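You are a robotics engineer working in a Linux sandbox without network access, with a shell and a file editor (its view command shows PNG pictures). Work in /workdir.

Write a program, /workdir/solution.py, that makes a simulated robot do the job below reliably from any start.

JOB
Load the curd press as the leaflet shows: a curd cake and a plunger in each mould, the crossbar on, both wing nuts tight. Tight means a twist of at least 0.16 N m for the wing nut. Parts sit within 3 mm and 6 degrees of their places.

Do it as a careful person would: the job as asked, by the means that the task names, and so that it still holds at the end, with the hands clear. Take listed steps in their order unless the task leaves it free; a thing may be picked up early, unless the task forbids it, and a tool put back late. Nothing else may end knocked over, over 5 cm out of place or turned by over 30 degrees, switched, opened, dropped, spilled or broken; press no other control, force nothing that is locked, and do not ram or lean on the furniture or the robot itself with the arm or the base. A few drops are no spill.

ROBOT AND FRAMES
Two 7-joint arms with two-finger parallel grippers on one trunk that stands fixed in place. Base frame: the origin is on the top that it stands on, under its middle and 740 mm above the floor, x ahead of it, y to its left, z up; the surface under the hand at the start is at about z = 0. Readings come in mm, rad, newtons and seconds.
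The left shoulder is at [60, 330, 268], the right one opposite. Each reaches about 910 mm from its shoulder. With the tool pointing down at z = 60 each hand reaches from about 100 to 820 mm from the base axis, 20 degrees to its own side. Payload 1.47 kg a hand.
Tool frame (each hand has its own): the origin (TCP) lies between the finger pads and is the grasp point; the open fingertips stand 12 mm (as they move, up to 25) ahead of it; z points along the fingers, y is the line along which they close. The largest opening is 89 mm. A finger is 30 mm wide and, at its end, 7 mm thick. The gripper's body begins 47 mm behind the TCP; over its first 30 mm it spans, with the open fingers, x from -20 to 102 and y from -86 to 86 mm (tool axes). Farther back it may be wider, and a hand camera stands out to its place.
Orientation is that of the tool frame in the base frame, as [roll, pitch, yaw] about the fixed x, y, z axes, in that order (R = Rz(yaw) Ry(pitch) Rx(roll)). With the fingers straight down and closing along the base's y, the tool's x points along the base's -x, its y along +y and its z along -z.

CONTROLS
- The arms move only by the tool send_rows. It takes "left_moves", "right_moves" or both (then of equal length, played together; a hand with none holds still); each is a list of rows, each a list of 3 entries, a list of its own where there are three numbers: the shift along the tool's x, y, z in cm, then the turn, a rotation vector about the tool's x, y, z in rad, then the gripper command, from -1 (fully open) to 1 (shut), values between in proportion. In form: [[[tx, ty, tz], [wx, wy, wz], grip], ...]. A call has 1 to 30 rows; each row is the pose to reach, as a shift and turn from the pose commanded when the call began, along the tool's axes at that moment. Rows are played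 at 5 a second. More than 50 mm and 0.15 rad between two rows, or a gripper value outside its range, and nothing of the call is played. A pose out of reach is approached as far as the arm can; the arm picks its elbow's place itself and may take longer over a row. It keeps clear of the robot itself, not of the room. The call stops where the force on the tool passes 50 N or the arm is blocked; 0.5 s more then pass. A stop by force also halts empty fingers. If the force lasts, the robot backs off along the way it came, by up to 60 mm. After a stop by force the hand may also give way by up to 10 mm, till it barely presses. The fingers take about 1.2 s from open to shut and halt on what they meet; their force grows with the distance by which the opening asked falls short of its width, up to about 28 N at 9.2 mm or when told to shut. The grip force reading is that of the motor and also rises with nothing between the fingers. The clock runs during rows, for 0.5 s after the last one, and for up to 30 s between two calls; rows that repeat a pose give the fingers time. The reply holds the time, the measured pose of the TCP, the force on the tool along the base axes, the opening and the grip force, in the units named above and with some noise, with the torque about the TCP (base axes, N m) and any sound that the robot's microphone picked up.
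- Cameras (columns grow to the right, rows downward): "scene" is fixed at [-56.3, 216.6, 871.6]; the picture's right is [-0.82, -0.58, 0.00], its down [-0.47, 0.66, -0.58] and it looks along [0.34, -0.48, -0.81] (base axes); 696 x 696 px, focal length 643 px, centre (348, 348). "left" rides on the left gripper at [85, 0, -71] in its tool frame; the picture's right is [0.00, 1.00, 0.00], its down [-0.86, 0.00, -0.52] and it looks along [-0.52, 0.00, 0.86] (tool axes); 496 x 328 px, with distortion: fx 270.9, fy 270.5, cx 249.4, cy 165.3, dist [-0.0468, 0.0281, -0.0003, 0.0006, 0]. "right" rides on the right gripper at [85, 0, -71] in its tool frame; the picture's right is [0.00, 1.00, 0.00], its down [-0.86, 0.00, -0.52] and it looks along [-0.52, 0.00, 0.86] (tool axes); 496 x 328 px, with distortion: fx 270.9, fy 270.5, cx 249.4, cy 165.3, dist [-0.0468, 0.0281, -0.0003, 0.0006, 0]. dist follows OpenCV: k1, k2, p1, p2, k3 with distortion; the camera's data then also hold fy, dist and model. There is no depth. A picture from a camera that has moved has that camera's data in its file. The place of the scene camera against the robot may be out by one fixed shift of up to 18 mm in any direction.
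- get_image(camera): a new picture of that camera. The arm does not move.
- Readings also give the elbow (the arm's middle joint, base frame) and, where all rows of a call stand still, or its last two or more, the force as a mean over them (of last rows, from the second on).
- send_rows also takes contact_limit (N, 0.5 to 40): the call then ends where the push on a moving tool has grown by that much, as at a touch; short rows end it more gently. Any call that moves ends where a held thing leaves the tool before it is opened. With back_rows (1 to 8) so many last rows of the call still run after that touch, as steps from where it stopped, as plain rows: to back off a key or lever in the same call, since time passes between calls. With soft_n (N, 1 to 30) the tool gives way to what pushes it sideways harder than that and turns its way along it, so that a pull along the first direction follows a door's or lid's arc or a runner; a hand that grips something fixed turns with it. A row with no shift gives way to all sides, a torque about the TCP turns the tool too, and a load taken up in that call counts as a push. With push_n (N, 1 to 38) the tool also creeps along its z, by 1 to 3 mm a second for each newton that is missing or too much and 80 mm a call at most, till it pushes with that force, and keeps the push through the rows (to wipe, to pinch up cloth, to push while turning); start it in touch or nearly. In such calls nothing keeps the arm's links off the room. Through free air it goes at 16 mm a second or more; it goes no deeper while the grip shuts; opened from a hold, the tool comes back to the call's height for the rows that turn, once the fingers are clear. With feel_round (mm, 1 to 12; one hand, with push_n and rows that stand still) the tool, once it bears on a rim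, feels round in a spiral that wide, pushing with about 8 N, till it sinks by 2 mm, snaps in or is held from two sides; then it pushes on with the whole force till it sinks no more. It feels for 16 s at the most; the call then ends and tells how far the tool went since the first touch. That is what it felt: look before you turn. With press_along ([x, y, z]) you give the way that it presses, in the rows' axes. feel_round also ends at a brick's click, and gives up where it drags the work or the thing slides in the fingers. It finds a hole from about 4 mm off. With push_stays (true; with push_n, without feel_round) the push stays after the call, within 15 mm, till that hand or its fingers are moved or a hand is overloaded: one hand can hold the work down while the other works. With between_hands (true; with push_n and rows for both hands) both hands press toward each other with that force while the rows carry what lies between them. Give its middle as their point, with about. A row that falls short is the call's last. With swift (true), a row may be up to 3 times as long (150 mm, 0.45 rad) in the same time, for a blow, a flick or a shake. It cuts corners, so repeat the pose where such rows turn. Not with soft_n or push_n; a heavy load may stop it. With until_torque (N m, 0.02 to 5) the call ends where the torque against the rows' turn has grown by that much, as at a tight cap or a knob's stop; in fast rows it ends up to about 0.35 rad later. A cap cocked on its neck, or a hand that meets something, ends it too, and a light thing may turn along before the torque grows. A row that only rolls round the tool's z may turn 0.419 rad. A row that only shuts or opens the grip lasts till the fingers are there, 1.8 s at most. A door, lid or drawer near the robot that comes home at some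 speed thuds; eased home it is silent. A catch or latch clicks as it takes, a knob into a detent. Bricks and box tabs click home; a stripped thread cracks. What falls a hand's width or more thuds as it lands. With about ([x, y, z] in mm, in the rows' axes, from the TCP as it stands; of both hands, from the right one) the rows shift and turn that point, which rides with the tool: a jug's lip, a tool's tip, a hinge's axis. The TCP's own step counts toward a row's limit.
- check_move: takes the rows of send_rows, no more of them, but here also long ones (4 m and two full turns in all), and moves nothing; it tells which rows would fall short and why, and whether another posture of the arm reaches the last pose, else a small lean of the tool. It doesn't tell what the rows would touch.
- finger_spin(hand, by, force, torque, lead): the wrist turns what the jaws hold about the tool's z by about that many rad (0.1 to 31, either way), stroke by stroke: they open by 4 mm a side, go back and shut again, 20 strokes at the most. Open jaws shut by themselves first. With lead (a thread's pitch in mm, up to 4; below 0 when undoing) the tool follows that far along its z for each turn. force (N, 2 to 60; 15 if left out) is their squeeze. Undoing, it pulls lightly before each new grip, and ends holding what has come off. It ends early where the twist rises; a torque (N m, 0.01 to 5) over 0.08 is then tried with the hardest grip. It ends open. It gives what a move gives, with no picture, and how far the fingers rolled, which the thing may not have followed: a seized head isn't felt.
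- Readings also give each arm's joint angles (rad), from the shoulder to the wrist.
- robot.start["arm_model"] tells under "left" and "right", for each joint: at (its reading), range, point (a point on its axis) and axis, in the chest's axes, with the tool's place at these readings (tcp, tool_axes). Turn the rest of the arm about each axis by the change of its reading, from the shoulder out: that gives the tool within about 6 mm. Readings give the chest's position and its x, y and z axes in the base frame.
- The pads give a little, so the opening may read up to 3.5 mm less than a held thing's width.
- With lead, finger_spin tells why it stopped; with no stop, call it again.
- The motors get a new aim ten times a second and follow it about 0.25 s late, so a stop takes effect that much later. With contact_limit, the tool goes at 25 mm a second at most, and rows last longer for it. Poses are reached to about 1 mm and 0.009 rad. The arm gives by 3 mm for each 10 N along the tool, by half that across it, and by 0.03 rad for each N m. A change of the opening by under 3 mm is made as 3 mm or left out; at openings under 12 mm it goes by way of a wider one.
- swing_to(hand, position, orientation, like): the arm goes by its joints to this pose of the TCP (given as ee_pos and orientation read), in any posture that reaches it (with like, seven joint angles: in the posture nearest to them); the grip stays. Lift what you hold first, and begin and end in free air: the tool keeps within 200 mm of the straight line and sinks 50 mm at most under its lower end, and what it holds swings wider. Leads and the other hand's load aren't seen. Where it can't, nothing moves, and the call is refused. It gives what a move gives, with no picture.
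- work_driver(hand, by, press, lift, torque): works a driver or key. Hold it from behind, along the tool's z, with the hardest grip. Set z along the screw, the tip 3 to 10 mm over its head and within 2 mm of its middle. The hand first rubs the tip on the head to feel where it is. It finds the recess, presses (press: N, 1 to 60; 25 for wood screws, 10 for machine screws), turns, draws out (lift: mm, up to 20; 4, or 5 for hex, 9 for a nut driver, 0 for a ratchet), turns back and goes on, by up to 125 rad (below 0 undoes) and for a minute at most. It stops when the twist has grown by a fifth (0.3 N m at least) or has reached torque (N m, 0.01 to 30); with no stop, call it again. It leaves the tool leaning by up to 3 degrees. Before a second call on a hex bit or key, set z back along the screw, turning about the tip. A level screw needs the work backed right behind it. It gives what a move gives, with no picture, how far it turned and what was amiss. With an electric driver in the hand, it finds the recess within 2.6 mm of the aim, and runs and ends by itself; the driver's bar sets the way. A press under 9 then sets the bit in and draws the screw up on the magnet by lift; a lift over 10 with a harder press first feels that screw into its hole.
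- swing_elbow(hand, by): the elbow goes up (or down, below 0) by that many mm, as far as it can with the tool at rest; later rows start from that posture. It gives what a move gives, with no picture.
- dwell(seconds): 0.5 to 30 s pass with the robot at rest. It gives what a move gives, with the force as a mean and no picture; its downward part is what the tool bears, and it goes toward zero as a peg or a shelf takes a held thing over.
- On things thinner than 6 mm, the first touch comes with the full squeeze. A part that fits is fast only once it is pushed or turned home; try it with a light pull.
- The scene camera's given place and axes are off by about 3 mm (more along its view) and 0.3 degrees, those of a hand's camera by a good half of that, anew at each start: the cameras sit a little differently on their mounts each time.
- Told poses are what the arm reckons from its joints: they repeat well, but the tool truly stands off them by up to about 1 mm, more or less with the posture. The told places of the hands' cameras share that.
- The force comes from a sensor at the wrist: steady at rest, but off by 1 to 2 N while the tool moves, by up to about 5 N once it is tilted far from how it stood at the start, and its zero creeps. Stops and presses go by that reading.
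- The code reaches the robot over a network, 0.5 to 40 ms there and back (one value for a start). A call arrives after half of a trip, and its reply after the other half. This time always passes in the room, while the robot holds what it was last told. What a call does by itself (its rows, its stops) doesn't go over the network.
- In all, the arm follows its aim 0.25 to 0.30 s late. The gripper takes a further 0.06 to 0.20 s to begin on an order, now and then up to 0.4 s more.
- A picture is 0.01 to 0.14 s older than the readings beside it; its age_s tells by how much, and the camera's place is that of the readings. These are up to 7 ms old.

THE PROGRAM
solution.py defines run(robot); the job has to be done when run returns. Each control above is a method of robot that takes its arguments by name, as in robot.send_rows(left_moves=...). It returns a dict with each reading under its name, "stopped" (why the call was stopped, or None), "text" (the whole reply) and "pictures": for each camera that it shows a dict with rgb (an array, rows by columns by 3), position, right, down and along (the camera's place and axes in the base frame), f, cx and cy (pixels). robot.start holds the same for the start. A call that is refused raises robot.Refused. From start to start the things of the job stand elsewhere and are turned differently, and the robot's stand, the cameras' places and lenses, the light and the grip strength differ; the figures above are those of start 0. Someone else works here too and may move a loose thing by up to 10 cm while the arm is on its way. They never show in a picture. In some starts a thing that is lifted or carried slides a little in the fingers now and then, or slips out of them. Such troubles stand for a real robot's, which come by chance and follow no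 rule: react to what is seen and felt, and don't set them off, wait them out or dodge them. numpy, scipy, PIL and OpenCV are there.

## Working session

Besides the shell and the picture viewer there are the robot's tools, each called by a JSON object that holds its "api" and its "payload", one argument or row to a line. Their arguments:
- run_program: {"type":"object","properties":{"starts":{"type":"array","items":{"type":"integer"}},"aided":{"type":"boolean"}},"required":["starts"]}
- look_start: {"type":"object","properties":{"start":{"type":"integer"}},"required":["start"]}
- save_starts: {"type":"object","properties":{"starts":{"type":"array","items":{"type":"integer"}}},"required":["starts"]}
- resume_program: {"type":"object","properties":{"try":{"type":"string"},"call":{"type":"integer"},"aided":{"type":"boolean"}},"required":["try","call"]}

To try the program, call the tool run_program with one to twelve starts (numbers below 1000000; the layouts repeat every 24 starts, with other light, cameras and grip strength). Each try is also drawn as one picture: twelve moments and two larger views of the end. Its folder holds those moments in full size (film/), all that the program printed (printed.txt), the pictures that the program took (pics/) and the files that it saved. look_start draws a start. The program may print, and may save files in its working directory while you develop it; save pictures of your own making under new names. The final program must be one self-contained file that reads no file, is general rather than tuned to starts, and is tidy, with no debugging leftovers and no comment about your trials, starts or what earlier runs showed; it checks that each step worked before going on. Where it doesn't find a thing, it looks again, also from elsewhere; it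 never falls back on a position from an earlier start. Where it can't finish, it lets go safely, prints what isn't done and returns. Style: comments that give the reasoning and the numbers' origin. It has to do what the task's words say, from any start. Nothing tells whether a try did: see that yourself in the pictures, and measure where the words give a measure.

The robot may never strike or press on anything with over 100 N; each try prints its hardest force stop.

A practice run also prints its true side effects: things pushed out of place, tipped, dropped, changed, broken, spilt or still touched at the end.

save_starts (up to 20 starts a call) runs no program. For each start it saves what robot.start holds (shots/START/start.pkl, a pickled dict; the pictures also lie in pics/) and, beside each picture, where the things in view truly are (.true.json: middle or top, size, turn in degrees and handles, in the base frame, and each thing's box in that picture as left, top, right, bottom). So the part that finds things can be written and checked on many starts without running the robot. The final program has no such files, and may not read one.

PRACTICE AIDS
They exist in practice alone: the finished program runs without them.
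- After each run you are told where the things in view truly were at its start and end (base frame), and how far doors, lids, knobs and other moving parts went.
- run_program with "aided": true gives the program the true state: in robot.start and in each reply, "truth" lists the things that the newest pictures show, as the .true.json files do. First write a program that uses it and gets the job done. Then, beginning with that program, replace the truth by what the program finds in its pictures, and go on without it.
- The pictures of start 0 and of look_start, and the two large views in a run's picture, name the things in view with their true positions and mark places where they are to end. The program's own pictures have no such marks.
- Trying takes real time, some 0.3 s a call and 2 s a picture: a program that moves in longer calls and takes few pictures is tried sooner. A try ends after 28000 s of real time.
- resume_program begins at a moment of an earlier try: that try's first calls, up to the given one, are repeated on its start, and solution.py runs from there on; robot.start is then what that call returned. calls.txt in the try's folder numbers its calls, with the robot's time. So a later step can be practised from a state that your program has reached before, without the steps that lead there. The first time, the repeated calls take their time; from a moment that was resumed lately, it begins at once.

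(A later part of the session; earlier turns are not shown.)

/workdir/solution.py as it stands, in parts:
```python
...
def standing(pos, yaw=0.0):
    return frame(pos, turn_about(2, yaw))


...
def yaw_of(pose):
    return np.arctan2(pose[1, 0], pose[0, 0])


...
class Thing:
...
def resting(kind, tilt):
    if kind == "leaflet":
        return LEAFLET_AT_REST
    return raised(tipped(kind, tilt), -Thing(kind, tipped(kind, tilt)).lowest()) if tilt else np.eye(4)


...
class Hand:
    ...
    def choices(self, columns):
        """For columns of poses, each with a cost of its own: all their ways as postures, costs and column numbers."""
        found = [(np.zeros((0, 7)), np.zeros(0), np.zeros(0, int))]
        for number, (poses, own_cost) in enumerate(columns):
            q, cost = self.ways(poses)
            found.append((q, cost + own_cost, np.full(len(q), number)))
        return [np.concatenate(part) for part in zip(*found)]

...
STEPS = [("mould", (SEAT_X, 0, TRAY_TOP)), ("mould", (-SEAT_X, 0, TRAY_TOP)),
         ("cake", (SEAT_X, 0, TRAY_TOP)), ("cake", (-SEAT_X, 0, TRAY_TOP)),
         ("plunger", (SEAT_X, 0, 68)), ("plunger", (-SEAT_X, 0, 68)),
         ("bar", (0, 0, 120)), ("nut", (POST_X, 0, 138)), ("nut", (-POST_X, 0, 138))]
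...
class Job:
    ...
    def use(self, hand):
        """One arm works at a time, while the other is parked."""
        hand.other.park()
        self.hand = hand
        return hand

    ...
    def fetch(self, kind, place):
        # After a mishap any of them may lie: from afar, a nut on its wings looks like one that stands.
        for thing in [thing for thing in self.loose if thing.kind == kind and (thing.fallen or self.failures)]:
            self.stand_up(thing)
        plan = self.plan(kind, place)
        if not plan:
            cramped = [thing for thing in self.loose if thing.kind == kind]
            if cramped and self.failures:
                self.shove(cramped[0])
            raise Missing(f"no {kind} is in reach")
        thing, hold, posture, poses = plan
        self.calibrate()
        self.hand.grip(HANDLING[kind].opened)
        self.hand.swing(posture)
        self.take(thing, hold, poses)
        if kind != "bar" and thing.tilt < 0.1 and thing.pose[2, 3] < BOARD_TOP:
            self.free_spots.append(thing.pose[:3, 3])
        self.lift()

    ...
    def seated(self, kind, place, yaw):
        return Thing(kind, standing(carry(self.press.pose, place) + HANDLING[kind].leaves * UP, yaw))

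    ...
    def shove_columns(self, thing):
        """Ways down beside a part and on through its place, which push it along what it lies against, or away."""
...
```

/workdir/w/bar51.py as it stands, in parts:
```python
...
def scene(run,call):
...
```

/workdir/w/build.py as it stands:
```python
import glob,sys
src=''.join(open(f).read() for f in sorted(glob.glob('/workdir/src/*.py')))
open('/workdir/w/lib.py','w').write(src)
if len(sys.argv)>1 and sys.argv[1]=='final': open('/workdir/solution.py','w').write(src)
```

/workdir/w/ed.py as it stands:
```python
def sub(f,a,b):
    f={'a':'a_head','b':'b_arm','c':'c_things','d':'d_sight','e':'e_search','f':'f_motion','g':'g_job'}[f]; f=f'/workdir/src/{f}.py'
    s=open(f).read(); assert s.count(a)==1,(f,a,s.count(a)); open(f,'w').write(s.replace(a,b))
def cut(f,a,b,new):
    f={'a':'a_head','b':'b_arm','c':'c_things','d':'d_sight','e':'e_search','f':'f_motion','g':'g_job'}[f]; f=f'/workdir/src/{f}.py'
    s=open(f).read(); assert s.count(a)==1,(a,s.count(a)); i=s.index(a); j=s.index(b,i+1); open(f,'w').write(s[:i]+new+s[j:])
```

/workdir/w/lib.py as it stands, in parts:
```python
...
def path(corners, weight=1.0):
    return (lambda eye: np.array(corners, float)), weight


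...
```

{"api": "run_program", "payload": {
  "starts": [123,124,125,126,127,128,129,130,131,132,133,134]
}}

```text
start 123: the program ran to its end; ended at 1145 s after 739 calls; force stops 0; side effects: none; picture: runs/059_start123/film.png
truly, at the start (base frame, mm): curd press base middle [204.0, 158.0, 75.0], turned -25.0 degrees; slotted curd mould middle [213.0, -41.0, 41.0], turned -7.0 degrees; curd cake middle [277.0, 314.0, 31.0], turned -97.0 degrees; wooden plunger middle [225.0, -140.0, 36.0], turned -4.0 degrees; slotted curd mould middle [306.0, -51.0, 41.0], turned -7.0 degrees; curd cake middle [278.0, 427.0, 31.0], turned -55.0 degrees; wooden plunger middle [295.0, -149.0, 36.0], turned -7.0 degrees; press crossbar middle [157.0, 411.0, 27.0], turned -87.0 degrees; wing nut middle [213.0, 492.0, 21.0], turned -87.0 degrees; wing nut middle [219.0, 382.0, 21.0], turned -87.0 degrees; noodle machine crank middle [324.0, 944.0, 187.0], turned to 0.0 degrees (shut 0.0, open 360.0); noodle tray middle [310.0, 1000.0, 113.0], turned 0.0 degrees
truly, at the end (base frame, mm): curd press base middle [203.0, 158.0, 75.0], turned -25.0 degrees; slotted curd mould middle [243.0, 140.0, 57.0], turned 8.0 degrees; curd cake middle [243.0, 140.0, 47.0], turned -122.0 degrees; wooden plunger middle [242.0, 140.0, 94.0], turned 1.0 degrees; slotted curd mould middle [163.0, 177.0, 57.0], turned -45.0 degrees; wooden plunger middle [163.0, 177.0, 94.0], turned -17.0 degrees; press crossbar middle [203.0, 158.0, 129.0], turned 155.0 degrees; wing nut middle [112.0, 200.0, 148.0], turned 176.0 degrees; wing nut middle [294.0, 116.0, 148.0], turned -141.0 degrees
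truly, parts that move: noodle machine crank turns from 0 (shut) to 360 (open) degrees: 0 at the start, 0 to 0 on the way, 0 at the end
The press is loaded and both wing nuts are tight.

start 124: the program ran to its end; ended at 1082 s after 665 calls; force stops 0; side effects: none; picture: runs/059_start124/film.png
truly, at the start (base frame, mm): curd press base middle [216.0, -257.0, 75.0], turned -87.0 degrees; slotted curd mould middle [238.0, -436.0, 41.0], turned -103.0 degrees; curd cake middle [213.0, -72.0, 31.0], turned 12.0 degrees; wooden plunger middle [218.0, -548.0, 36.0], turned 0.0 degrees; slotted curd mould middle [331.0, -471.0, 41.0], turned 5.0 degrees; curd cake middle [276.0, 30.0, 31.0], turned 176.0 degrees; wooden plunger middle [312.0, -548.0, 36.0], turned 0.0 degrees; press crossbar middle [142.0, 35.0, 27.0], turned -94.0 degrees; wing nut middle [257.0, 95.0, 21.0], turned -33.0 degrees; wing nut middle [199.0, -1.0, 21.0], turned -94.0 degrees; curd press leaflet middle [499.0, -256.0, 133.0], turned -83.0 degrees; cream dairy board middle [217.0, 30.0, 9.0], turned 176.0 degrees; red painted board middle [265.0, -500.0, 5.0], turned 0.0 degrees
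truly, at the end (base frame, mm): curd press base middle [215.0, -258.0, 75.0], turned -87.0 degrees; slotted curd mould middle [217.0, -300.0, 57.0], turned -102.0 degrees; curd cake middle [218.0, -302.0, 47.0], turned -57.0 degrees; wooden plunger middle [218.0, -301.0, 94.0], turned 18.0 degrees; slotted curd mould middle [212.0, -215.0, 57.0], turned 66.0 degrees; curd cake middle [213.0, -214.0, 47.0], turned 123.0 degrees; wooden plunger middle [213.0, -215.0, 94.0], turned 63.0 degrees; press crossbar middle [216.0, -259.0, 129.0], turned -87.0 degrees; wing nut middle [210.0, -158.0, 148.0], turned -79.0 degrees; wing nut middle [220.0, -358.0, 148.0], turned 130.0 degrees; noodle machine crank middle [324.0, 544.0, 187.0], turned to 0.0 degrees (shut 0.0, open 360.0); noodle tray middle [310.0, 600.0, 113.0], turned 0.0 degrees; red painted board middle [265.0, -500.0, 5.0], turned 0.0 degrees
truly, parts that move: noodle machine crank turns from 0 (shut) to 360 (open) degrees: 0 at the start, 0 to 0 on the way, 0 at the end
The press is loaded and both wing nuts are tight.

start 125: the program ran to its end; ended at 1130 s after 702 calls; force stops 0; side effects: none; picture: runs/059_start125/film.png
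truly, at the start (base frame, mm): curd press base middle [277.0, -268.0, 75.0], turned -89.0 degrees; slotted curd mould middle [253.0, -450.0, 41.0], turned -115.0 degrees; curd cake middle [392.0, -295.0, 21.0], turned -117.0 degrees; wooden plunger middle [268.0, -548.0, 36.0], turned 0.0 degrees; slotted curd mould middle [362.0, -450.0, 41.0], turned 0.0 degrees; curd cake middle [306.0, 66.0, 31.0], turned 7.0 degrees; wooden plunger middle [346.0, -554.0, 36.0], turned 52.0 degrees; press crossbar middle [193.0, 17.0, 27.0], turned -86.0 degrees; wing nut middle [239.0, 76.0, 21.0], turned 123.0 degrees; wing nut middle [330.0, -8.0, 21.0], turned -19.0 degrees; cream dairy board middle [269.0, 22.0, 9.0], turned -176.0 degrees; curd press leaflet middle [551.0, -257.0, 133.0], turned -91.0 degrees; red painted board middle [315.0, -500.0, 5.0], turned 0.0 degrees
truly, at the end (base frame, mm): curd press base middle [276.0, -266.0, 75.0], turned -90.0 degrees; slotted curd mould middle [276.0, -223.0, 57.0], turned -69.0 degrees; curd cake middle [277.0, -308.0, 47.0], turned -130.0 degrees; wooden plunger middle [277.0, -309.0, 94.0], turned 15.0 degrees; slotted curd mould middle [276.0, -309.0, 57.0], turned 30.0 degrees; curd cake middle [275.0, -222.0, 47.0], turned 21.0 degrees; wooden plunger middle [276.0, -222.0, 94.0], turned 81.0 degrees; press crossbar middle [276.0, -265.0, 129.0], turned 90.0 degrees; wing nut middle [276.0, -166.0, 148.0], turned 95.0 degrees; wing nut middle [276.0, -366.0, 148.0], turned -41.0 degrees; noodle machine crank middle [374.0, 544.0, 187.0], turned to 0.0 degrees (shut 0.0, open 360.0); noodle tray middle [360.0, 600.0, 113.0], turned 0.0 degrees
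truly, parts that move: noodle machine crank turns from 0 (shut) to 360 (open) degrees: 0 at the start, 0 to 0 on the way, 0 at the end
The press is loaded and both wing nuts are tight.

start 126: the program ran to its end; ended at 1059 s after 662 calls; force stops 0; side effects: none; picture: runs/059_start126/film.png
truly, at the start (base frame, mm): curd press base middle [193.0, -261.0, 75.0], turned -87.0 degrees; slotted curd mould middle [218.0, -450.0, 41.0], turned 0.0 degrees; curd cake middle [312.0, -337.0, 21.0], turned 129.0 degrees; wooden plunger middle [218.0, -548.0, 36.0], turned 0.0 degrees; slotted curd mould middle [302.0, -437.0, 41.0], turned -170.0 degrees; curd cake middle [277.0, 26.0, 31.0], turned -174.0 degrees; wooden plunger middle [312.0, -548.0, 36.0], turned 0.0 degrees; press crossbar middle [145.0, 7.0, 27.0], turned -84.0 degrees; wing nut middle [201.0, 25.0, 21.0], turned -68.0 degrees; wing nut middle [259.0, 86.0, 21.0], turned 115.0 degrees; curd press leaflet middle [525.0, -255.0, 133.0], turned -98.0 degrees; cream dairy board middle [220.0, 15.0, 9.0], turned -174.0 degrees; red painted board middle [265.0, -500.0, 5.0], turned 0.0 degrees
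truly, at the end (base frame, mm): curd press base middle [194.0, -261.0, 75.0], turned -87.0 degrees; slotted curd mould middle [196.0, -304.0, 57.0], turned 79.0 degrees; curd cake middle [197.0, -304.0, 47.0], turned 153.0 degrees; wooden plunger middle [197.0, -303.0, 94.0], turned 92.0 degrees; slotted curd mould middle [192.0, -218.0, 57.0], turned -76.0 degrees; wooden plunger middle [193.0, -217.0, 94.0], turned 93.0 degrees; press crossbar middle [195.0, -262.0, 129.0], turned -87.0 degrees; wing nut middle [198.0, -361.0, 148.0], turned 108.0 degrees; wing nut middle [189.0, -161.0, 148.0], turned 79.0 degrees; noodle machine crank middle [324.0, 544.0, 187.0], turned to 0.0 degrees (shut 0.0, open 360.0); noodle tray middle [310.0, 600.0, 113.0], turned 0.0 degrees; red painted board middle [265.0, -500.0, 5.0], turned 0.0 degrees
truly, parts that move: noodle machine crank turns from 0 (shut) to 360 (open) degrees: 0 at the start, 0 to 0 on the way, 0 at the end
The press is loaded and both wing nuts are tight.

start 127: the program ran to its end; ended at 1083 s after 666 calls; force stops 0; side effects: none; picture: runs/059_start127/film.png
truly, at the start (base frame, mm): curd press base middle [187.0, 164.0, 75.0], turned 23.0 degrees; slotted curd mould middle [218.0, -50.0, 41.0], turned 0.0 degrees; curd cake middle [352.0, 336.0, 27.0], turned 56.0 degrees; wooden plunger middle [213.0, -158.0, 36.0], turned -54.0 degrees; slotted curd mould middle [312.0, -50.0, 41.0], turned 0.0 degrees; curd cake middle [274.0, 464.0, 31.0], turned 155.0 degrees; wooden plunger middle [312.0, -148.0, 36.0], turned 0.0 degrees; press crossbar middle [158.0, 421.0, 27.0], turned -89.0 degrees; wing nut middle [217.0, 500.0, 21.0], turned -89.0 degrees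; wing nut middle [218.0, 390.0, 21.0], turned -89.0 degrees; noodle machine crank middle [324.0, 944.0, 187.0], turned to 0.0 degrees (shut 0.0, open 360.0); noodle tray middle [310.0, 1000.0, 113.0], turned 0.0 degrees
truly, at the end (base frame, mm): curd press base middle [188.0, 163.0, 75.0], turned 23.0 degrees; slotted curd mould middle [228.0, 179.0, 57.0], turned 23.0 degrees; curd cake middle [229.0, 179.0, 47.0], turned 18.0 degrees; wooden plunger middle [228.0, 180.0, 94.0], turned -61.0 degrees; slotted curd mould middle [149.0, 146.0, 57.0], turned -22.0 degrees; curd cake middle [149.0, 148.0, 47.0], turned 90.0 degrees; wooden plunger middle [150.0, 146.0, 94.0], turned -36.0 degrees; press crossbar middle [189.0, 163.0, 129.0], turned -157.0 degrees; wing nut middle [96.0, 124.0, 148.0], turned 178.0 degrees; wing nut middle [280.0, 203.0, 148.0], turned -135.0 degrees
truly, parts that move: noodle machine crank turns from 0 (shut) to 360 (open) degrees: 0 at the start, 0 to 0 on the way, 0 at the end
The press is loaded and both wing nuts are tight.

start 128: the program ran to its end; ended at 1067 s after 666 calls; force stops 0; side effects: none; picture: runs/059_start128/film.png
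truly, at the start (base frame, mm): curd press base middle [212.0, -247.0, 75.0], turned -92.0 degrees; slotted curd mould middle [204.0, -448.0, 41.0], turned 164.0 degrees; curd cake middle [332.0, -76.0, 27.0], turned 84.0 degrees; wooden plunger middle [224.0, -557.0, 36.0], turned 4.0 degrees; slotted curd mould middle [311.0, -453.0, 41.0], turned 4.0 degrees; curd cake middle [279.0, 44.0, 31.0], turned 178.0 degrees; wooden plunger middle [318.0, -551.0, 36.0], turned 4.0 degrees; press crossbar middle [145.0, 46.0, 27.0], turned -92.0 degrees; wing nut middle [201.0, 71.0, 21.0], turned 146.0 degrees; wing nut middle [203.0, 11.0, 21.0], turned -92.0 degrees; curd press leaflet middle [485.0, -266.0, 133.0], turned -91.0 degrees; red painted board middle [268.0, -506.0, 5.0], turned 4.0 degrees; cream dairy board middle [221.0, 42.0, 9.0], turned 178.0 degrees
truly, at the end (base frame, mm): curd press base middle [214.0, -247.0, 75.0], turned -92.0 degrees; slotted curd mould middle [213.0, -290.0, 57.0], turned -123.0 degrees; wooden plunger middle [214.0, -290.0, 94.0], turned 92.0 degrees; slotted curd mould middle [216.0, -204.0, 57.0], turned 62.0 degrees; wooden plunger middle [216.0, -203.0, 94.0], turned 92.0 degrees; press crossbar middle [215.0, -246.0, 129.0], turned -92.0 degrees; wing nut middle [211.0, -347.0, 148.0], turned 110.0 degrees; wing nut middle [217.0, -147.0, 148.0], turned -129.0 degrees; noodle machine crank middle [324.0, 544.0, 187.0], turned to 0.0 degrees (shut 0.0, open 360.0); noodle tray middle [310.0, 600.0, 113.0], turned 0.0 degrees; red painted board middle [268.0, -506.0, 5.0], turned 4.0 degrees
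truly, parts that move: noodle machine crank turns from 0 (shut) to 360 (open) degrees: 0 at the start, 0 to 0 on the way, 0 at the end
The press is loaded and both wing nuts are tight.

start 129: the program ran to its end; ended at 1251 s after 776 calls; force stops 0; side effects: none; picture: runs/059_start129/film.png
truly, at the start (base frame, mm): curd press base middle [197.0, -243.0, 75.0], turned -90.0 degrees; slotted curd mould middle [174.0, -425.0, 38.0], turned -163.0 degrees; curd cake middle [346.0, -366.0, 21.0], turned 177.0 degrees; wooden plunger middle [218.0, -548.0, 36.0], turned 0.0 degrees; slotted curd mould middle [312.0, -450.0, 41.0], turned 0.0 degrees; curd cake middle [290.0, 53.0, 31.0], turned 167.0 degrees; wooden plunger middle [312.0, -548.0, 36.0], turned 0.0 degrees; press crossbar middle [154.0, 20.0, 27.0], turned -90.0 degrees; wing nut middle [219.0, 90.0, 21.0], turned -51.0 degrees; wing nut middle [247.0, -6.0, 21.0], turned -162.0 degrees; curd press leaflet middle [523.0, -249.0, 133.0], turned -96.0 degrees; red painted board middle [265.0, -500.0, 5.0], turned 0.0 degrees; cream dairy board middle [230.0, 20.0, 9.0], turned 180.0 degrees
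truly, at the end (base frame, mm): curd press base middle [197.0, -243.0, 75.0], turned -90.0 degrees; slotted curd mould middle [198.0, -201.0, 57.0], turned -179.0 degrees; curd cake middle [197.0, -285.0, 47.0], turned -142.0 degrees; wooden plunger middle [199.0, -286.0, 94.0], turned 105.0 degrees; slotted curd mould middle [198.0, -286.0, 57.0], turned 75.0 degrees; wooden plunger middle [198.0, -201.0, 94.0], turned 42.0 degrees; press crossbar middle [198.0, -244.0, 129.0], turned -90.0 degrees; wing nut middle [198.0, -143.0, 148.0], turned -96.0 degrees; wing nut middle [197.0, -343.0, 148.0], turned 125.0 degrees; noodle machine crank middle [324.0, 544.0, 187.0], turned to 0.0 degrees (shut 0.0, open 360.0); noodle tray middle [310.0, 600.0, 113.0], turned 0.0 degrees; red painted board middle [265.0, -500.0, 5.0], turned 0.0 degrees
truly, parts that move: noodle machine crank turns from 0 (shut) to 360 (open) degrees: 0 at the start, 0 to 0 on the way, 0 at the end
plunger: the plunger slipped out
The press is loaded and both wing nuts are tight.

start 130: the program ran to its end; ended at 1065 s after 674 calls; force stops 0; side effects: none; picture: runs/059_start130/film.png
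truly, at the start (base frame, mm): curd press base middle [205.0, -247.0, 75.0], turned -85.0 degrees; slotted curd mould middle [218.0, -450.0, 41.0], turned 0.0 degrees; curd cake middle [338.0, -143.0, 21.0], turned 111.0 degrees; wooden plunger middle [235.0, -559.0, 36.0], turned -159.0 degrees; slotted curd mould middle [341.0, -452.0, 41.0], turned -36.0 degrees; curd cake middle [288.0, 24.0, 31.0], turned 180.0 degrees; wooden plunger middle [312.0, -548.0, 36.0], turned 0.0 degrees; press crossbar middle [154.0, 20.0, 27.0], turned -90.0 degrees; wing nut middle [232.0, 66.0, 21.0], turned -116.0 degrees; wing nut middle [214.0, -12.0, 21.0], turned -90.0 degrees; curd press leaflet middle [531.0, -260.0, 133.0], turned -89.0 degrees; cream dairy board middle [230.0, 20.0, 9.0], turned 180.0 degrees
truly, at the end (base frame, mm): curd press base middle [205.0, -247.0, 75.0], turned -85.0 degrees; slotted curd mould middle [210.0, -290.0, 57.0], turned 81.0 degrees; wooden plunger middle [210.0, -290.0, 94.0], turned -64.0 degrees; slotted curd mould middle [203.0, -205.0, 57.0], turned -18.0 degrees; wooden plunger middle [203.0, -205.0, 94.0], turned 80.0 degrees; press crossbar middle [206.0, -247.0, 129.0], turned -85.0 degrees; wing nut middle [197.0, -148.0, 148.0], turned -154.0 degrees; wing nut middle [214.0, -347.0, 148.0], turned 132.0 degrees; noodle machine crank middle [324.0, 544.0, 187.0], turned to 0.0 degrees (shut 0.0, open 360.0); noodle tray middle [310.0, 600.0, 113.0], turned 0.0 degrees; red painted board middle [265.0, -500.0, 5.0], turned 0.0 degrees
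truly, parts that move: noodle machine crank turns from 0 (shut) to 360 (open) degrees: 0 at the start, 0 to 0 on the way, 0 at the end
The press is loaded and both wing nuts are tight.

start 131: the program ran to its end; ended at 1050 s after 666 calls; force stops 0; side effects: none; picture: runs/059_start131/film.png
truly, at the start (base frame, mm): curd press base middle [205.0, -248.0, 75.0], turned -93.0 degrees; slotted curd mould middle [218.0, -450.0, 41.0], turned 0.0 degrees; curd cake middle [327.0, -95.0, 26.0], turned 144.0 degrees; wooden plunger middle [218.0, -548.0, 36.0], turned 0.0 degrees; slotted curd mould middle [329.0, -441.0, 41.0], turned -60.0 degrees; curd cake middle [252.0, 61.0, 31.0], turned -43.0 degrees; wooden plunger middle [312.0, -548.0, 36.0], turned 0.0 degrees; press crossbar middle [124.0, 16.0, 27.0], turned -89.0 degrees; wing nut middle [183.0, 95.0, 21.0], turned -89.0 degrees; wing nut middle [184.0, -15.0, 21.0], turned -89.0 degrees; curd press leaflet middle [520.0, -297.0, 133.0], turned -91.0 degrees; cream dairy board middle [200.0, 17.0, 9.0], turned -179.0 degrees; red painted board middle [265.0, -500.0, 5.0], turned 0.0 degrees
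truly, at the end (base frame, mm): curd press base middle [205.0, -248.0, 75.0], turned -93.0 degrees; slotted curd mould middle [204.0, -291.0, 57.0], turned 76.0 degrees; wooden plunger middle [204.0, -291.0, 94.0], turned 108.0 degrees; slotted curd mould middle [207.0, -206.0, 57.0], turned -3.0 degrees; curd cake middle [207.0, -205.0, 47.0], turned -42.0 degrees; wooden plunger middle [208.0, -206.0, 94.0], turned 79.0 degrees; press crossbar middle [205.0, -247.0, 129.0], turned -93.0 degrees; wing nut middle [200.0, -348.0, 148.0], turned 119.0 degrees; wing nut middle [210.0, -148.0, 148.0], turned -101.0 degrees; noodle machine crank middle [324.0, 544.0, 187.0], turned to 0.0 degrees (shut 0.0, open 360.0); noodle tray middle [310.0, 600.0, 113.0], turned 0.0 degrees; red painted board middle [265.0, -500.0, 5.0], turned 0.0 degrees
truly, parts that move: noodle machine crank turns from 0 (shut) to 360 (open) degrees: 0 at the start, 0 to 0 on the way, 0 at the end
The press is loaded and both wing nuts are tight.

start 132: the program ran to its end; ended at 1190 s after 739 calls; force stops 0; side effects: none; picture: runs/059_start132/film.png
truly, at the start (base frame, mm): curd press base middle [200.0, -252.0, 75.0], turned -82.0 degrees; slotted curd mould middle [213.0, -457.0, 41.0], turned 2.0 degrees; curd cake middle [338.0, -142.0, 21.0], turned -158.0 degrees; wooden plunger middle [216.0, -555.0, 36.0], turned 2.0 degrees; slotted curd mould middle [307.0, -454.0, 41.0], turned 2.0 degrees; curd cake middle [288.0, 24.0, 31.0], turned -180.0 degrees; wooden plunger middle [291.0, -541.0, 36.0], turned 20.0 degrees; press crossbar middle [154.0, 20.0, 27.0], turned -90.0 degrees; wing nut middle [226.0, 39.0, 21.0], turned -150.0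 degrees; curd press leaflet middle [513.0, -255.0, 133.0], turned -83.0 degrees; cream dairy board middle [230.0, 20.0, 9.0], turned -180.0 degrees; red painted board middle [262.0, -505.0, 5.0], turned 2.0 degrees
truly, at the end (base frame, mm): curd press base middle [200.0, -252.0, 75.0], turned -82.0 degrees; slotted curd mould middle [195.0, -210.0, 57.0], turned 54.0 degrees; curd cake middle [206.0, -296.0, 47.0], turned -142.0 degrees; wooden plunger middle [196.0, -210.0, 94.0], turned 70.0 degrees; slotted curd mould middle [206.0, -294.0, 57.0], turned 86.0 degrees; wooden plunger middle [207.0, -294.0, 94.0], turned 117.0 degrees; press crossbar middle [201.0, -251.0, 129.0], turned -82.0 degrees; wing nut middle [187.0, -153.0, 148.0], turned -77.0 degrees; wing nut middle [213.0, -351.0, 148.0], turned -123.0 degrees; noodle machine crank middle [324.0, 544.0, 187.0], turned to 0.0 degrees (shut 0.0, open 360.0); noodle tray middle [310.0, 600.0, 113.0], turned 0.0 degrees; garlic press middle [145.0, 883.0, 158.0], turned -90.0 degrees; garlic dish middle [145.0, 950.0, 121.0], turned -90.0 degrees; red painted board middle [262.0, -505.0, 5.0], turned 2.0 degrees; beech board middle [330.0, 920.0, 108.0], turned -90.0 degrees
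truly, parts that move: noodle machine crank turns from 0 (shut) to 360 (open) degrees: 0 at the start, 0 to 0 on the way, 0 at the end
mould: the mould is not where it was
The press is loaded and both wing nuts are tight.

start 133: the program ran to its end; ended at 1099 s after 682 calls; force stops 0; side effects: none; picture: runs/059_start133/film.png
truly, at the start (base frame, mm): curd press base middle [229.0, -209.0, 75.0], turned 173.0 degrees; slotted curd mould middle [214.0, -457.0, 41.0], turned 7.0 degrees; curd cake middle [373.0, 61.0, 21.0], turned -75.0 degrees; wooden plunger middle [226.0, -555.0, 36.0], turned 7.0 degrees; slotted curd mould middle [308.0, -446.0, 41.0], turned 7.0 degrees; curd cake middle [275.0, 38.0, 31.0], turned -175.0 degrees; wooden plunger middle [319.0, -543.0, 36.0], turned 7.0 degrees; press crossbar middle [142.0, 22.0, 27.0], turned -85.0 degrees; wing nut middle [200.0, 74.0, 21.0], turned 83.0 degrees; wing nut middle [205.0, -4.0, 21.0], turned -85.0 degrees; curd press leaflet middle [525.0, -281.0, 133.0], turned -83.0 degrees; cream dairy board middle [218.0, 29.0, 9.0], turned -175.0 degrees; red painted board middle [267.0, -501.0, 5.0], turned 7.0 degrees
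truly, at the end (base frame, mm): curd press base middle [229.0, -211.0, 75.0], turned 173.0 degrees; slotted curd mould middle [187.0, -205.0, 57.0], turned 75.0 degrees; noodle machine crank middle [324.0, 544.0, 187.0], turned to 0.0 degrees (shut 0.0, open 360.0); noodle tray middle [310.0, 600.0, 113.0], turned 0.0 degrees; red painted board middle [267.0, -501.0, 5.0], turned 7.0 degrees
truly, parts that move: noodle machine crank turns from 0 (shut) to 360 (open) degrees: 0 at the start, 0 to 0 on the way, 0 at the end
The press is loaded and both wing nuts are tight.

start 134: the program ran to its end; ended at 1121 s after 714 calls; force stops 0; side effects: none; picture: runs/059_start134/film.png
truly, at the start (base frame, mm): curd press base middle [230.0, -254.0, 75.0], turned -95.0 degrees; slotted curd mould middle [218.0, -450.0, 41.0], turned 0.0 degrees; curd cake middle [356.0, -94.0, 26.0], turned 61.0 degrees; wooden plunger middle [235.0, -558.0, 36.0], turned -59.0 degrees; slotted curd mould middle [312.0, -450.0, 41.0], turned 0.0 degrees; curd cake middle [287.0, 25.0, 31.0], turned -180.0 degrees; wooden plunger middle [312.0, -548.0, 36.0], turned 0.0 degrees; press crossbar middle [153.0, 20.0, 27.0], turned -90.0 degrees; wing nut middle [257.0, 85.0, 21.0], turned -9.0 degrees; wing nut middle [213.0, -12.0, 21.0], turned -90.0 degrees; curd press leaflet middle [536.0, -271.0, 133.0], turned -83.0 degrees; cream dairy board middle [229.0, 20.0, 9.0], turned -180.0 degrees; red painted board middle [265.0, -500.0, 5.0], turned 0.0 degrees
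truly, at the end (base frame, mm): curd press base middle [230.0, -254.0, 75.0], turned -96.0 degrees; slotted curd mould middle [226.0, -297.0, 57.0], turned 102.0 degrees; wooden plunger middle [226.0, -297.0, 94.0], turned -10.0 degrees; slotted curd mould middle [234.0, -210.0, 57.0], turned 39.0 degrees; wooden plunger middle [235.0, -211.0, 94.0], turned 63.0 degrees; press crossbar middle [230.0, -254.0, 129.0], turned -96.0 degrees; wing nut middle [220.0, -353.0, 148.0], turned 44.0 degrees; wing nut middle [239.0, -154.0, 148.0], turned -86.0 degrees; noodle machine crank middle [324.0, 544.0, 187.0], turned to 0.0 degrees (shut 0.0, open 360.0); noodle tray middle [310.0, 600.0, 113.0], turned 0.0 degrees; red painted board middle [265.0, -500.0, 5.0], turned 0.0 degrees
truly, parts that move: noodle machine crank turns from 0 (shut) to 360 (open) degrees: 0 at the start, 0 to 0 on the way, 0 at the end
mould: the mould is not where it was
The press is loaded and both wing nuts are tight.
```

```bash
cd /workdir; ls runs/059_start133; tail -3 runs/059_start133/calls.txt | cut -c1-300; ls runs/059_start133/pics | sort -n | tail -4; python3 - <<'EOF'
import glob,cv2,numpy as np,os,re
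ims=[]
fs=sorted(glob.glob('/workdir/runs/059_start133/pics/*.png'),key=lambda f:int(os.path.basename(f).split('_')[0]))
print([os.path.basename(f) for f in fs[-8:]])
for f in fs[-6:]:
    im=cv2.imread(f); im=cv2.resize(im,(496,328)); cv2.putText(im,os.path.basename(f),(3,14),0,.5,(0,255,255),1); ims.append(im)
cv2.imwrite('/workdir/w/a.png',np.vstack([np.hstack(ims[:3]),np.hstack(ims[3:])]))
EOF
```

```text
calls.txt
film
film.png
pics
printed.txt
solution.py
680 1095.6 s swing_to
681 1097.6 s swing_to
682 1098.8 s swing_to
597_right.json
597_right.png
730_right.json
730_right.png
['565_right.png', '568_right.png', '576_right.png', '580_right.png', '583_right.png', '593_right.png', '597_right.png', '730_right.png']
```

View /workdir/w/a.png

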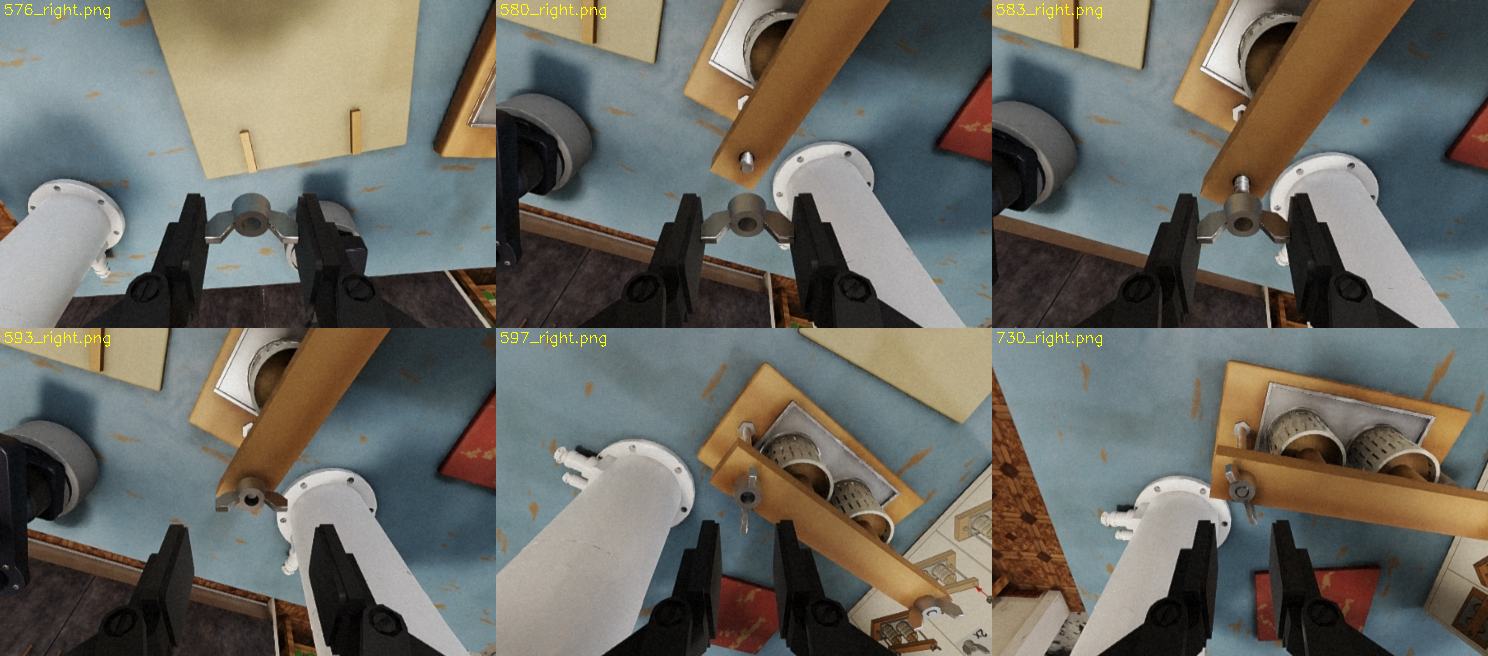

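```bash
cd /workdir; for s in 201 202 205 211; do f=$(find runs/056_start$s -name dev.txt); echo == $s; grep -v "place \|calibrate\|twist\|clear_hand ok\|see_closely ok\|stand_up ok\|find_press\|search_lost ok\|fetch TROUBLE" $f | grep -B3 "plan TROUBLE" | sed -E "s/\('(press|leaflet)', \[[^]]*\], [0-9]+\),? ?//g; s/ [0-9]+s r[0-9]+\]/]/; s/\{'contact_limit': /{/; s/stopped .*/STOP/; s/\.0//g" | cut -c1-150; done
```

```text
== 201
[903] line {3} short 27 [257.7 -21.7  34.8] goal [257.7 -22.5   7.8] F [-0.3 -1.8  0.6] STOP
[903] put_back ok None
[923] closely nut n4 sh0.27 [256.9 -17.9 25.5] d[ 8.5 -12.4  2.2] t115.2 y-144.8 | err[-2.3 6. -0. ] t0 y33
[923] plan TROUBLE no nut is in reach
== 202
[212] line {3} short 2.2 [ 209.1 -290.3   84. ] goal [ 209.2 -290.7   81.8] F [-0.3  0.1 -0.1] STOP
[217] check mould n1 sh0.75 [208.9 -289.1  25.3] d[0.6 0.6 -0.7] t0.2 y49.9 | err[-1.2 1. -0.7] t0 y44
[219] put ok None
[219] plan TROUBLE no mould is in reach
--
[616] search_lost bar n4 sh0.10 [204.3 -246.9 118.3] d[-0.3 0. -1.7] t0.8 y-85.5 | err[68.3 22.3 86.3] t39 y-59
[693] survey [('bar', [211, -80, -8], 9), ('nut', [214, -11, 9], 1), ('nut', [232, 67, 9], 1), ('mould', [208, -290, 26], 0), ('mould', [201, -204, 26
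[708] closely bar n4 sh00 [210.9 -81.  -8.5] d[-0.3 0.1 -0.2] t5.7 y-0.1 | err[77.9 186.2 -32.5] t19 y-56
[708] plan TROUBLE no bar is in reach
[786] survey [('nut', [214, -11, 9], 1), ('nut', [232, 67, 9], 1), ('mould', [208, -290, 26], 0), ('mould', [201, -204, 26], 0), ('cake', [208, -290, 
[786] plan TROUBLE no bar is in reach
== 205
[186] line {3} short 12 [ 306.8 -445.7   79.9] goal [ 306.5 -446.    67.8] F [-0.1  0.2  1.7] STOP
[186] put_back ok None
[206] closely mould n4 sh0.15 [313.1 -467.  39.8] d[ 3.8 -21.3 18.6] t80.3 y-167.2 | err[-113.6  12.8  14. ] t0 y-4
[206] plan TROUBLE no mould is in reach
--
[864] line {5} short 7 [188.1  68.2  43.7] goal [188.9  68.3  36.7] F [ 0.4 -1.3  2.6] STOP
[866] stand_up TROUBLE the fingers did not close on the nut
[904] survey [('nut', [122, 293, 24], 86), ('mould', [273, -214, 26], 0), ('mould', [188, -203, 26], 0), ('cake', [273, -214, 26], 0), ('cake', [188, 
[904] plan TROUBLE no nut is in reach
== 211
[323] line {3} short 12.2 [ 297.2 -441.    73. ] goal [ 297.4 -440.5   60.9] F [ 0.8 -0.5 -0.3] STOP
[323] put_back ok None
[343] closely mould n4 sh0.27 [289.5 -458.9  33.1] d[ 0.5 -32.1 24. ] t93.6 y-175.5
[343] plan TROUBLE no mould is in reach
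```

```bash
cd /workdir; for s in 205 211; do f=$(find runs/056_start$s -name dev.txt); echo == $s; awk -F'[][ ]' '{n=$2+0} (n>100 && n<420)' $f | grep "closely mould\|put_back\|DROPPED\|EVENT\|plan \|survey\|line {" | sed -E "s/\('(press|leaflet|bar|nut|cake|plunger)', \[[^]]*\], [0-9]+\),? ?//g; s/ [0-9]+s r[0-9]+\]/]/; s/\{'contact_limit': /{/; s/stopped .*/STOP/; s/\.0//g" | cut -c1-140 | awk '/put_back ok/{c++} {print} /plan \(/&&c{exit}' | tail -11; done
```

```text
== 205
[101] DROPPED mould share 0.19 [ 209.8 -408.6  243.6]
[156] survey [('mould', [252, -312, 29], 90), ('mould', [273, -214, 26], 0)]
[172] closely mould n4 sh0.72 [251.7 -312.  29.3] d[29.8 -8.8 31.2] t89.9 y-106.8 | err[1.1 1. 0.4] t90 y73
[176] line {5} short 3 [ 204.4 -297.8   48.9] goal [ 204.4 -297.7   45.9] F [0.4 0.1 1.8] STOP
[186] line {3} short 12 [ 306.8 -445.7   79.9] goal [ 306.5 -446.    67.8] F [-0.1  0.2  1.7] STOP
[186] put_back ok None
[206] closely mould n4 sh0.15 [313.1 -467.  39.8] d[ 3.8 -21.3 18.6] t80.3 y-167.2 | err[-113.6  12.8  14. ] t0 y-4
[206] plan TROUBLE no mould is in reach
[240] survey [('mould', [421, -449, 0], 0), ('mould', [273, -214, 26], 0)]
[256] closely mould n4 sh0.89 [421.3 -449.2  0.3] d[0.2 0.3 0. ] t0.1 y90 | err[1.2 0.8 0.3] t0 y-4
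[256] plan ('mould', (-43, 0, 26)) right [ 421.3 -449.2    0.3] hold [ 0.   0.  58.5] yaw -180 [ 1.8 -0.6 -1.6  1.8  2.5 -1.4  0.3]
== 211
[120] survey [('mould', [180, -452, 10], 0), ('mould', [385, -362, 28], 90), ]
[138] closely mould n4 sh0.92 [180.4 -451.3  10.3] d[0.1 0.3 0.4] t0.1 y180 | err[0.3 -0.4 0.3] t0 y128
[153] closely mould n4 sh0.76 [349.9 -312.  29.3] d[-17.5 25.  32. ] t90.5 y34.7 | err[1.5 0.5 -0. ] t90 y35
[157] line {5} short 0 [ 354.5 -318.8   36.3] goal [ 354.3 -318.4   36.8] F [ 0.8 -0.4 -1. ] 
[166] line {3} short 13 [ 300.  -432.1   63.8] goal [ 299.9 -432.6   50.7] F [ 0.8  0.5 -0.8] STOP
[166] put_back ok None
[183] closely mould n4 sh0.93 [297.3 -437.7  9.9] d[1.  0.7 -0.1] t0.1 y-120 | err[1.3 0.2 -0.1] t180 y72
[183] plan ('mould', (43, 0, 26)) right [ 297.3 -437.7    9.9] hold [ 0.   0.  58.5] yaw 120 [ 0.6 -1.1 -0.7  2.6 -0.6  1.6 -1.8]
```

```bash
cd /workdir/w; cat > /tmp/e.py <<'EOF'
from ed import *
sub('g','''            if cramped and self.failures:
''','''            if cramped and self.failures:      # only then has it been seen closely
''')
EOF
PYTHONPATH=. python3 /tmp/e.py; python3 build.py final; cat > sh2.py <<'EOF'
from bar51 import *
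import time
job=scene('056_start209',860); job.placed=[job.seated(k,p,yaw_of(job.press.pose)) for k,p in STEPS[:2]]
for kind,tilt,r in (('mould',1.57,30),('cake',1.57,25),('cake',0,25),('plunger',1.9,26),('nut',1.7,12),('nut',3.14,12),('bar',0,16),('bar',1.57,9)):
  for name,pos in (('press',(226+60+r+1,-255,0)),('leaflet',(400-r,-200,0))):
    t=Thing(kind,standing(pos,np.pi/2 if kind=='bar' else 0)@resting(kind,tilt)); job.loose=[t]; t0=time.time()
    cols=job.shove_columns(t); job.use(job.hand); q,c,n=job.hand.choices(cols)
    print(kind,tilt,name,len(cols),len(q),len(q) and (cols[n[c.argmin()]][0][-1]-cols[n[c.argmin()]][0][-2])[:3,3].round(),f'{time.time()-t0:.0f}s')
EOF
python3 sh2.py 2>&1 | tail -18; cd ..; diff solution.py w/solution_059.py; cp solution.py w/solution_060.py
```

```text
mould 1.57 press 12 496 [  0. -55.   0.] 3s
mould 1.57 leaflet 16 674 [-14.  53.   0.] 3s
cake 1.57 press 8 329 [ 0. 55.  0.] 3s
cake 1.57 leaflet 12 494 [-14. -53.   0.] 3s
cake 0 press 20 799 [ 14. -53.   0.] 3s
cake 0 leaflet 28 1176 [-14. -53.   0.] 4s
plunger 1.9 press 24 948 [14. 53.  0.] 4s
plunger 1.9 leaflet 21 830 [-14.  53.   0.] 4s
nut 1.7 press 4 148 [  0. -55.   0.] 2s
nut 1.7 leaflet 10 395 [-14. -53.   0.] 3s
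nut 3.14 press 4 150 [ 0. 55.  0.] 2s
nut 3.14 leaflet 10 390 [-14. -53.   0.] 2s
bar 0 press 10 409 [ 0. 55.  0.] 2s
bar 0 leaflet 8 326 [ 0. 55.  0.] 2s
bar 1.57 press 4 157 [ 0. 55.  0.] 2s
bar 1.57 leaflet 6 248 [ 0. 55.  0.] 2s
1320c1320
<             if cramped and self.failures:      # only then has it been seen closely
---
>             if cramped and self.failures:
```

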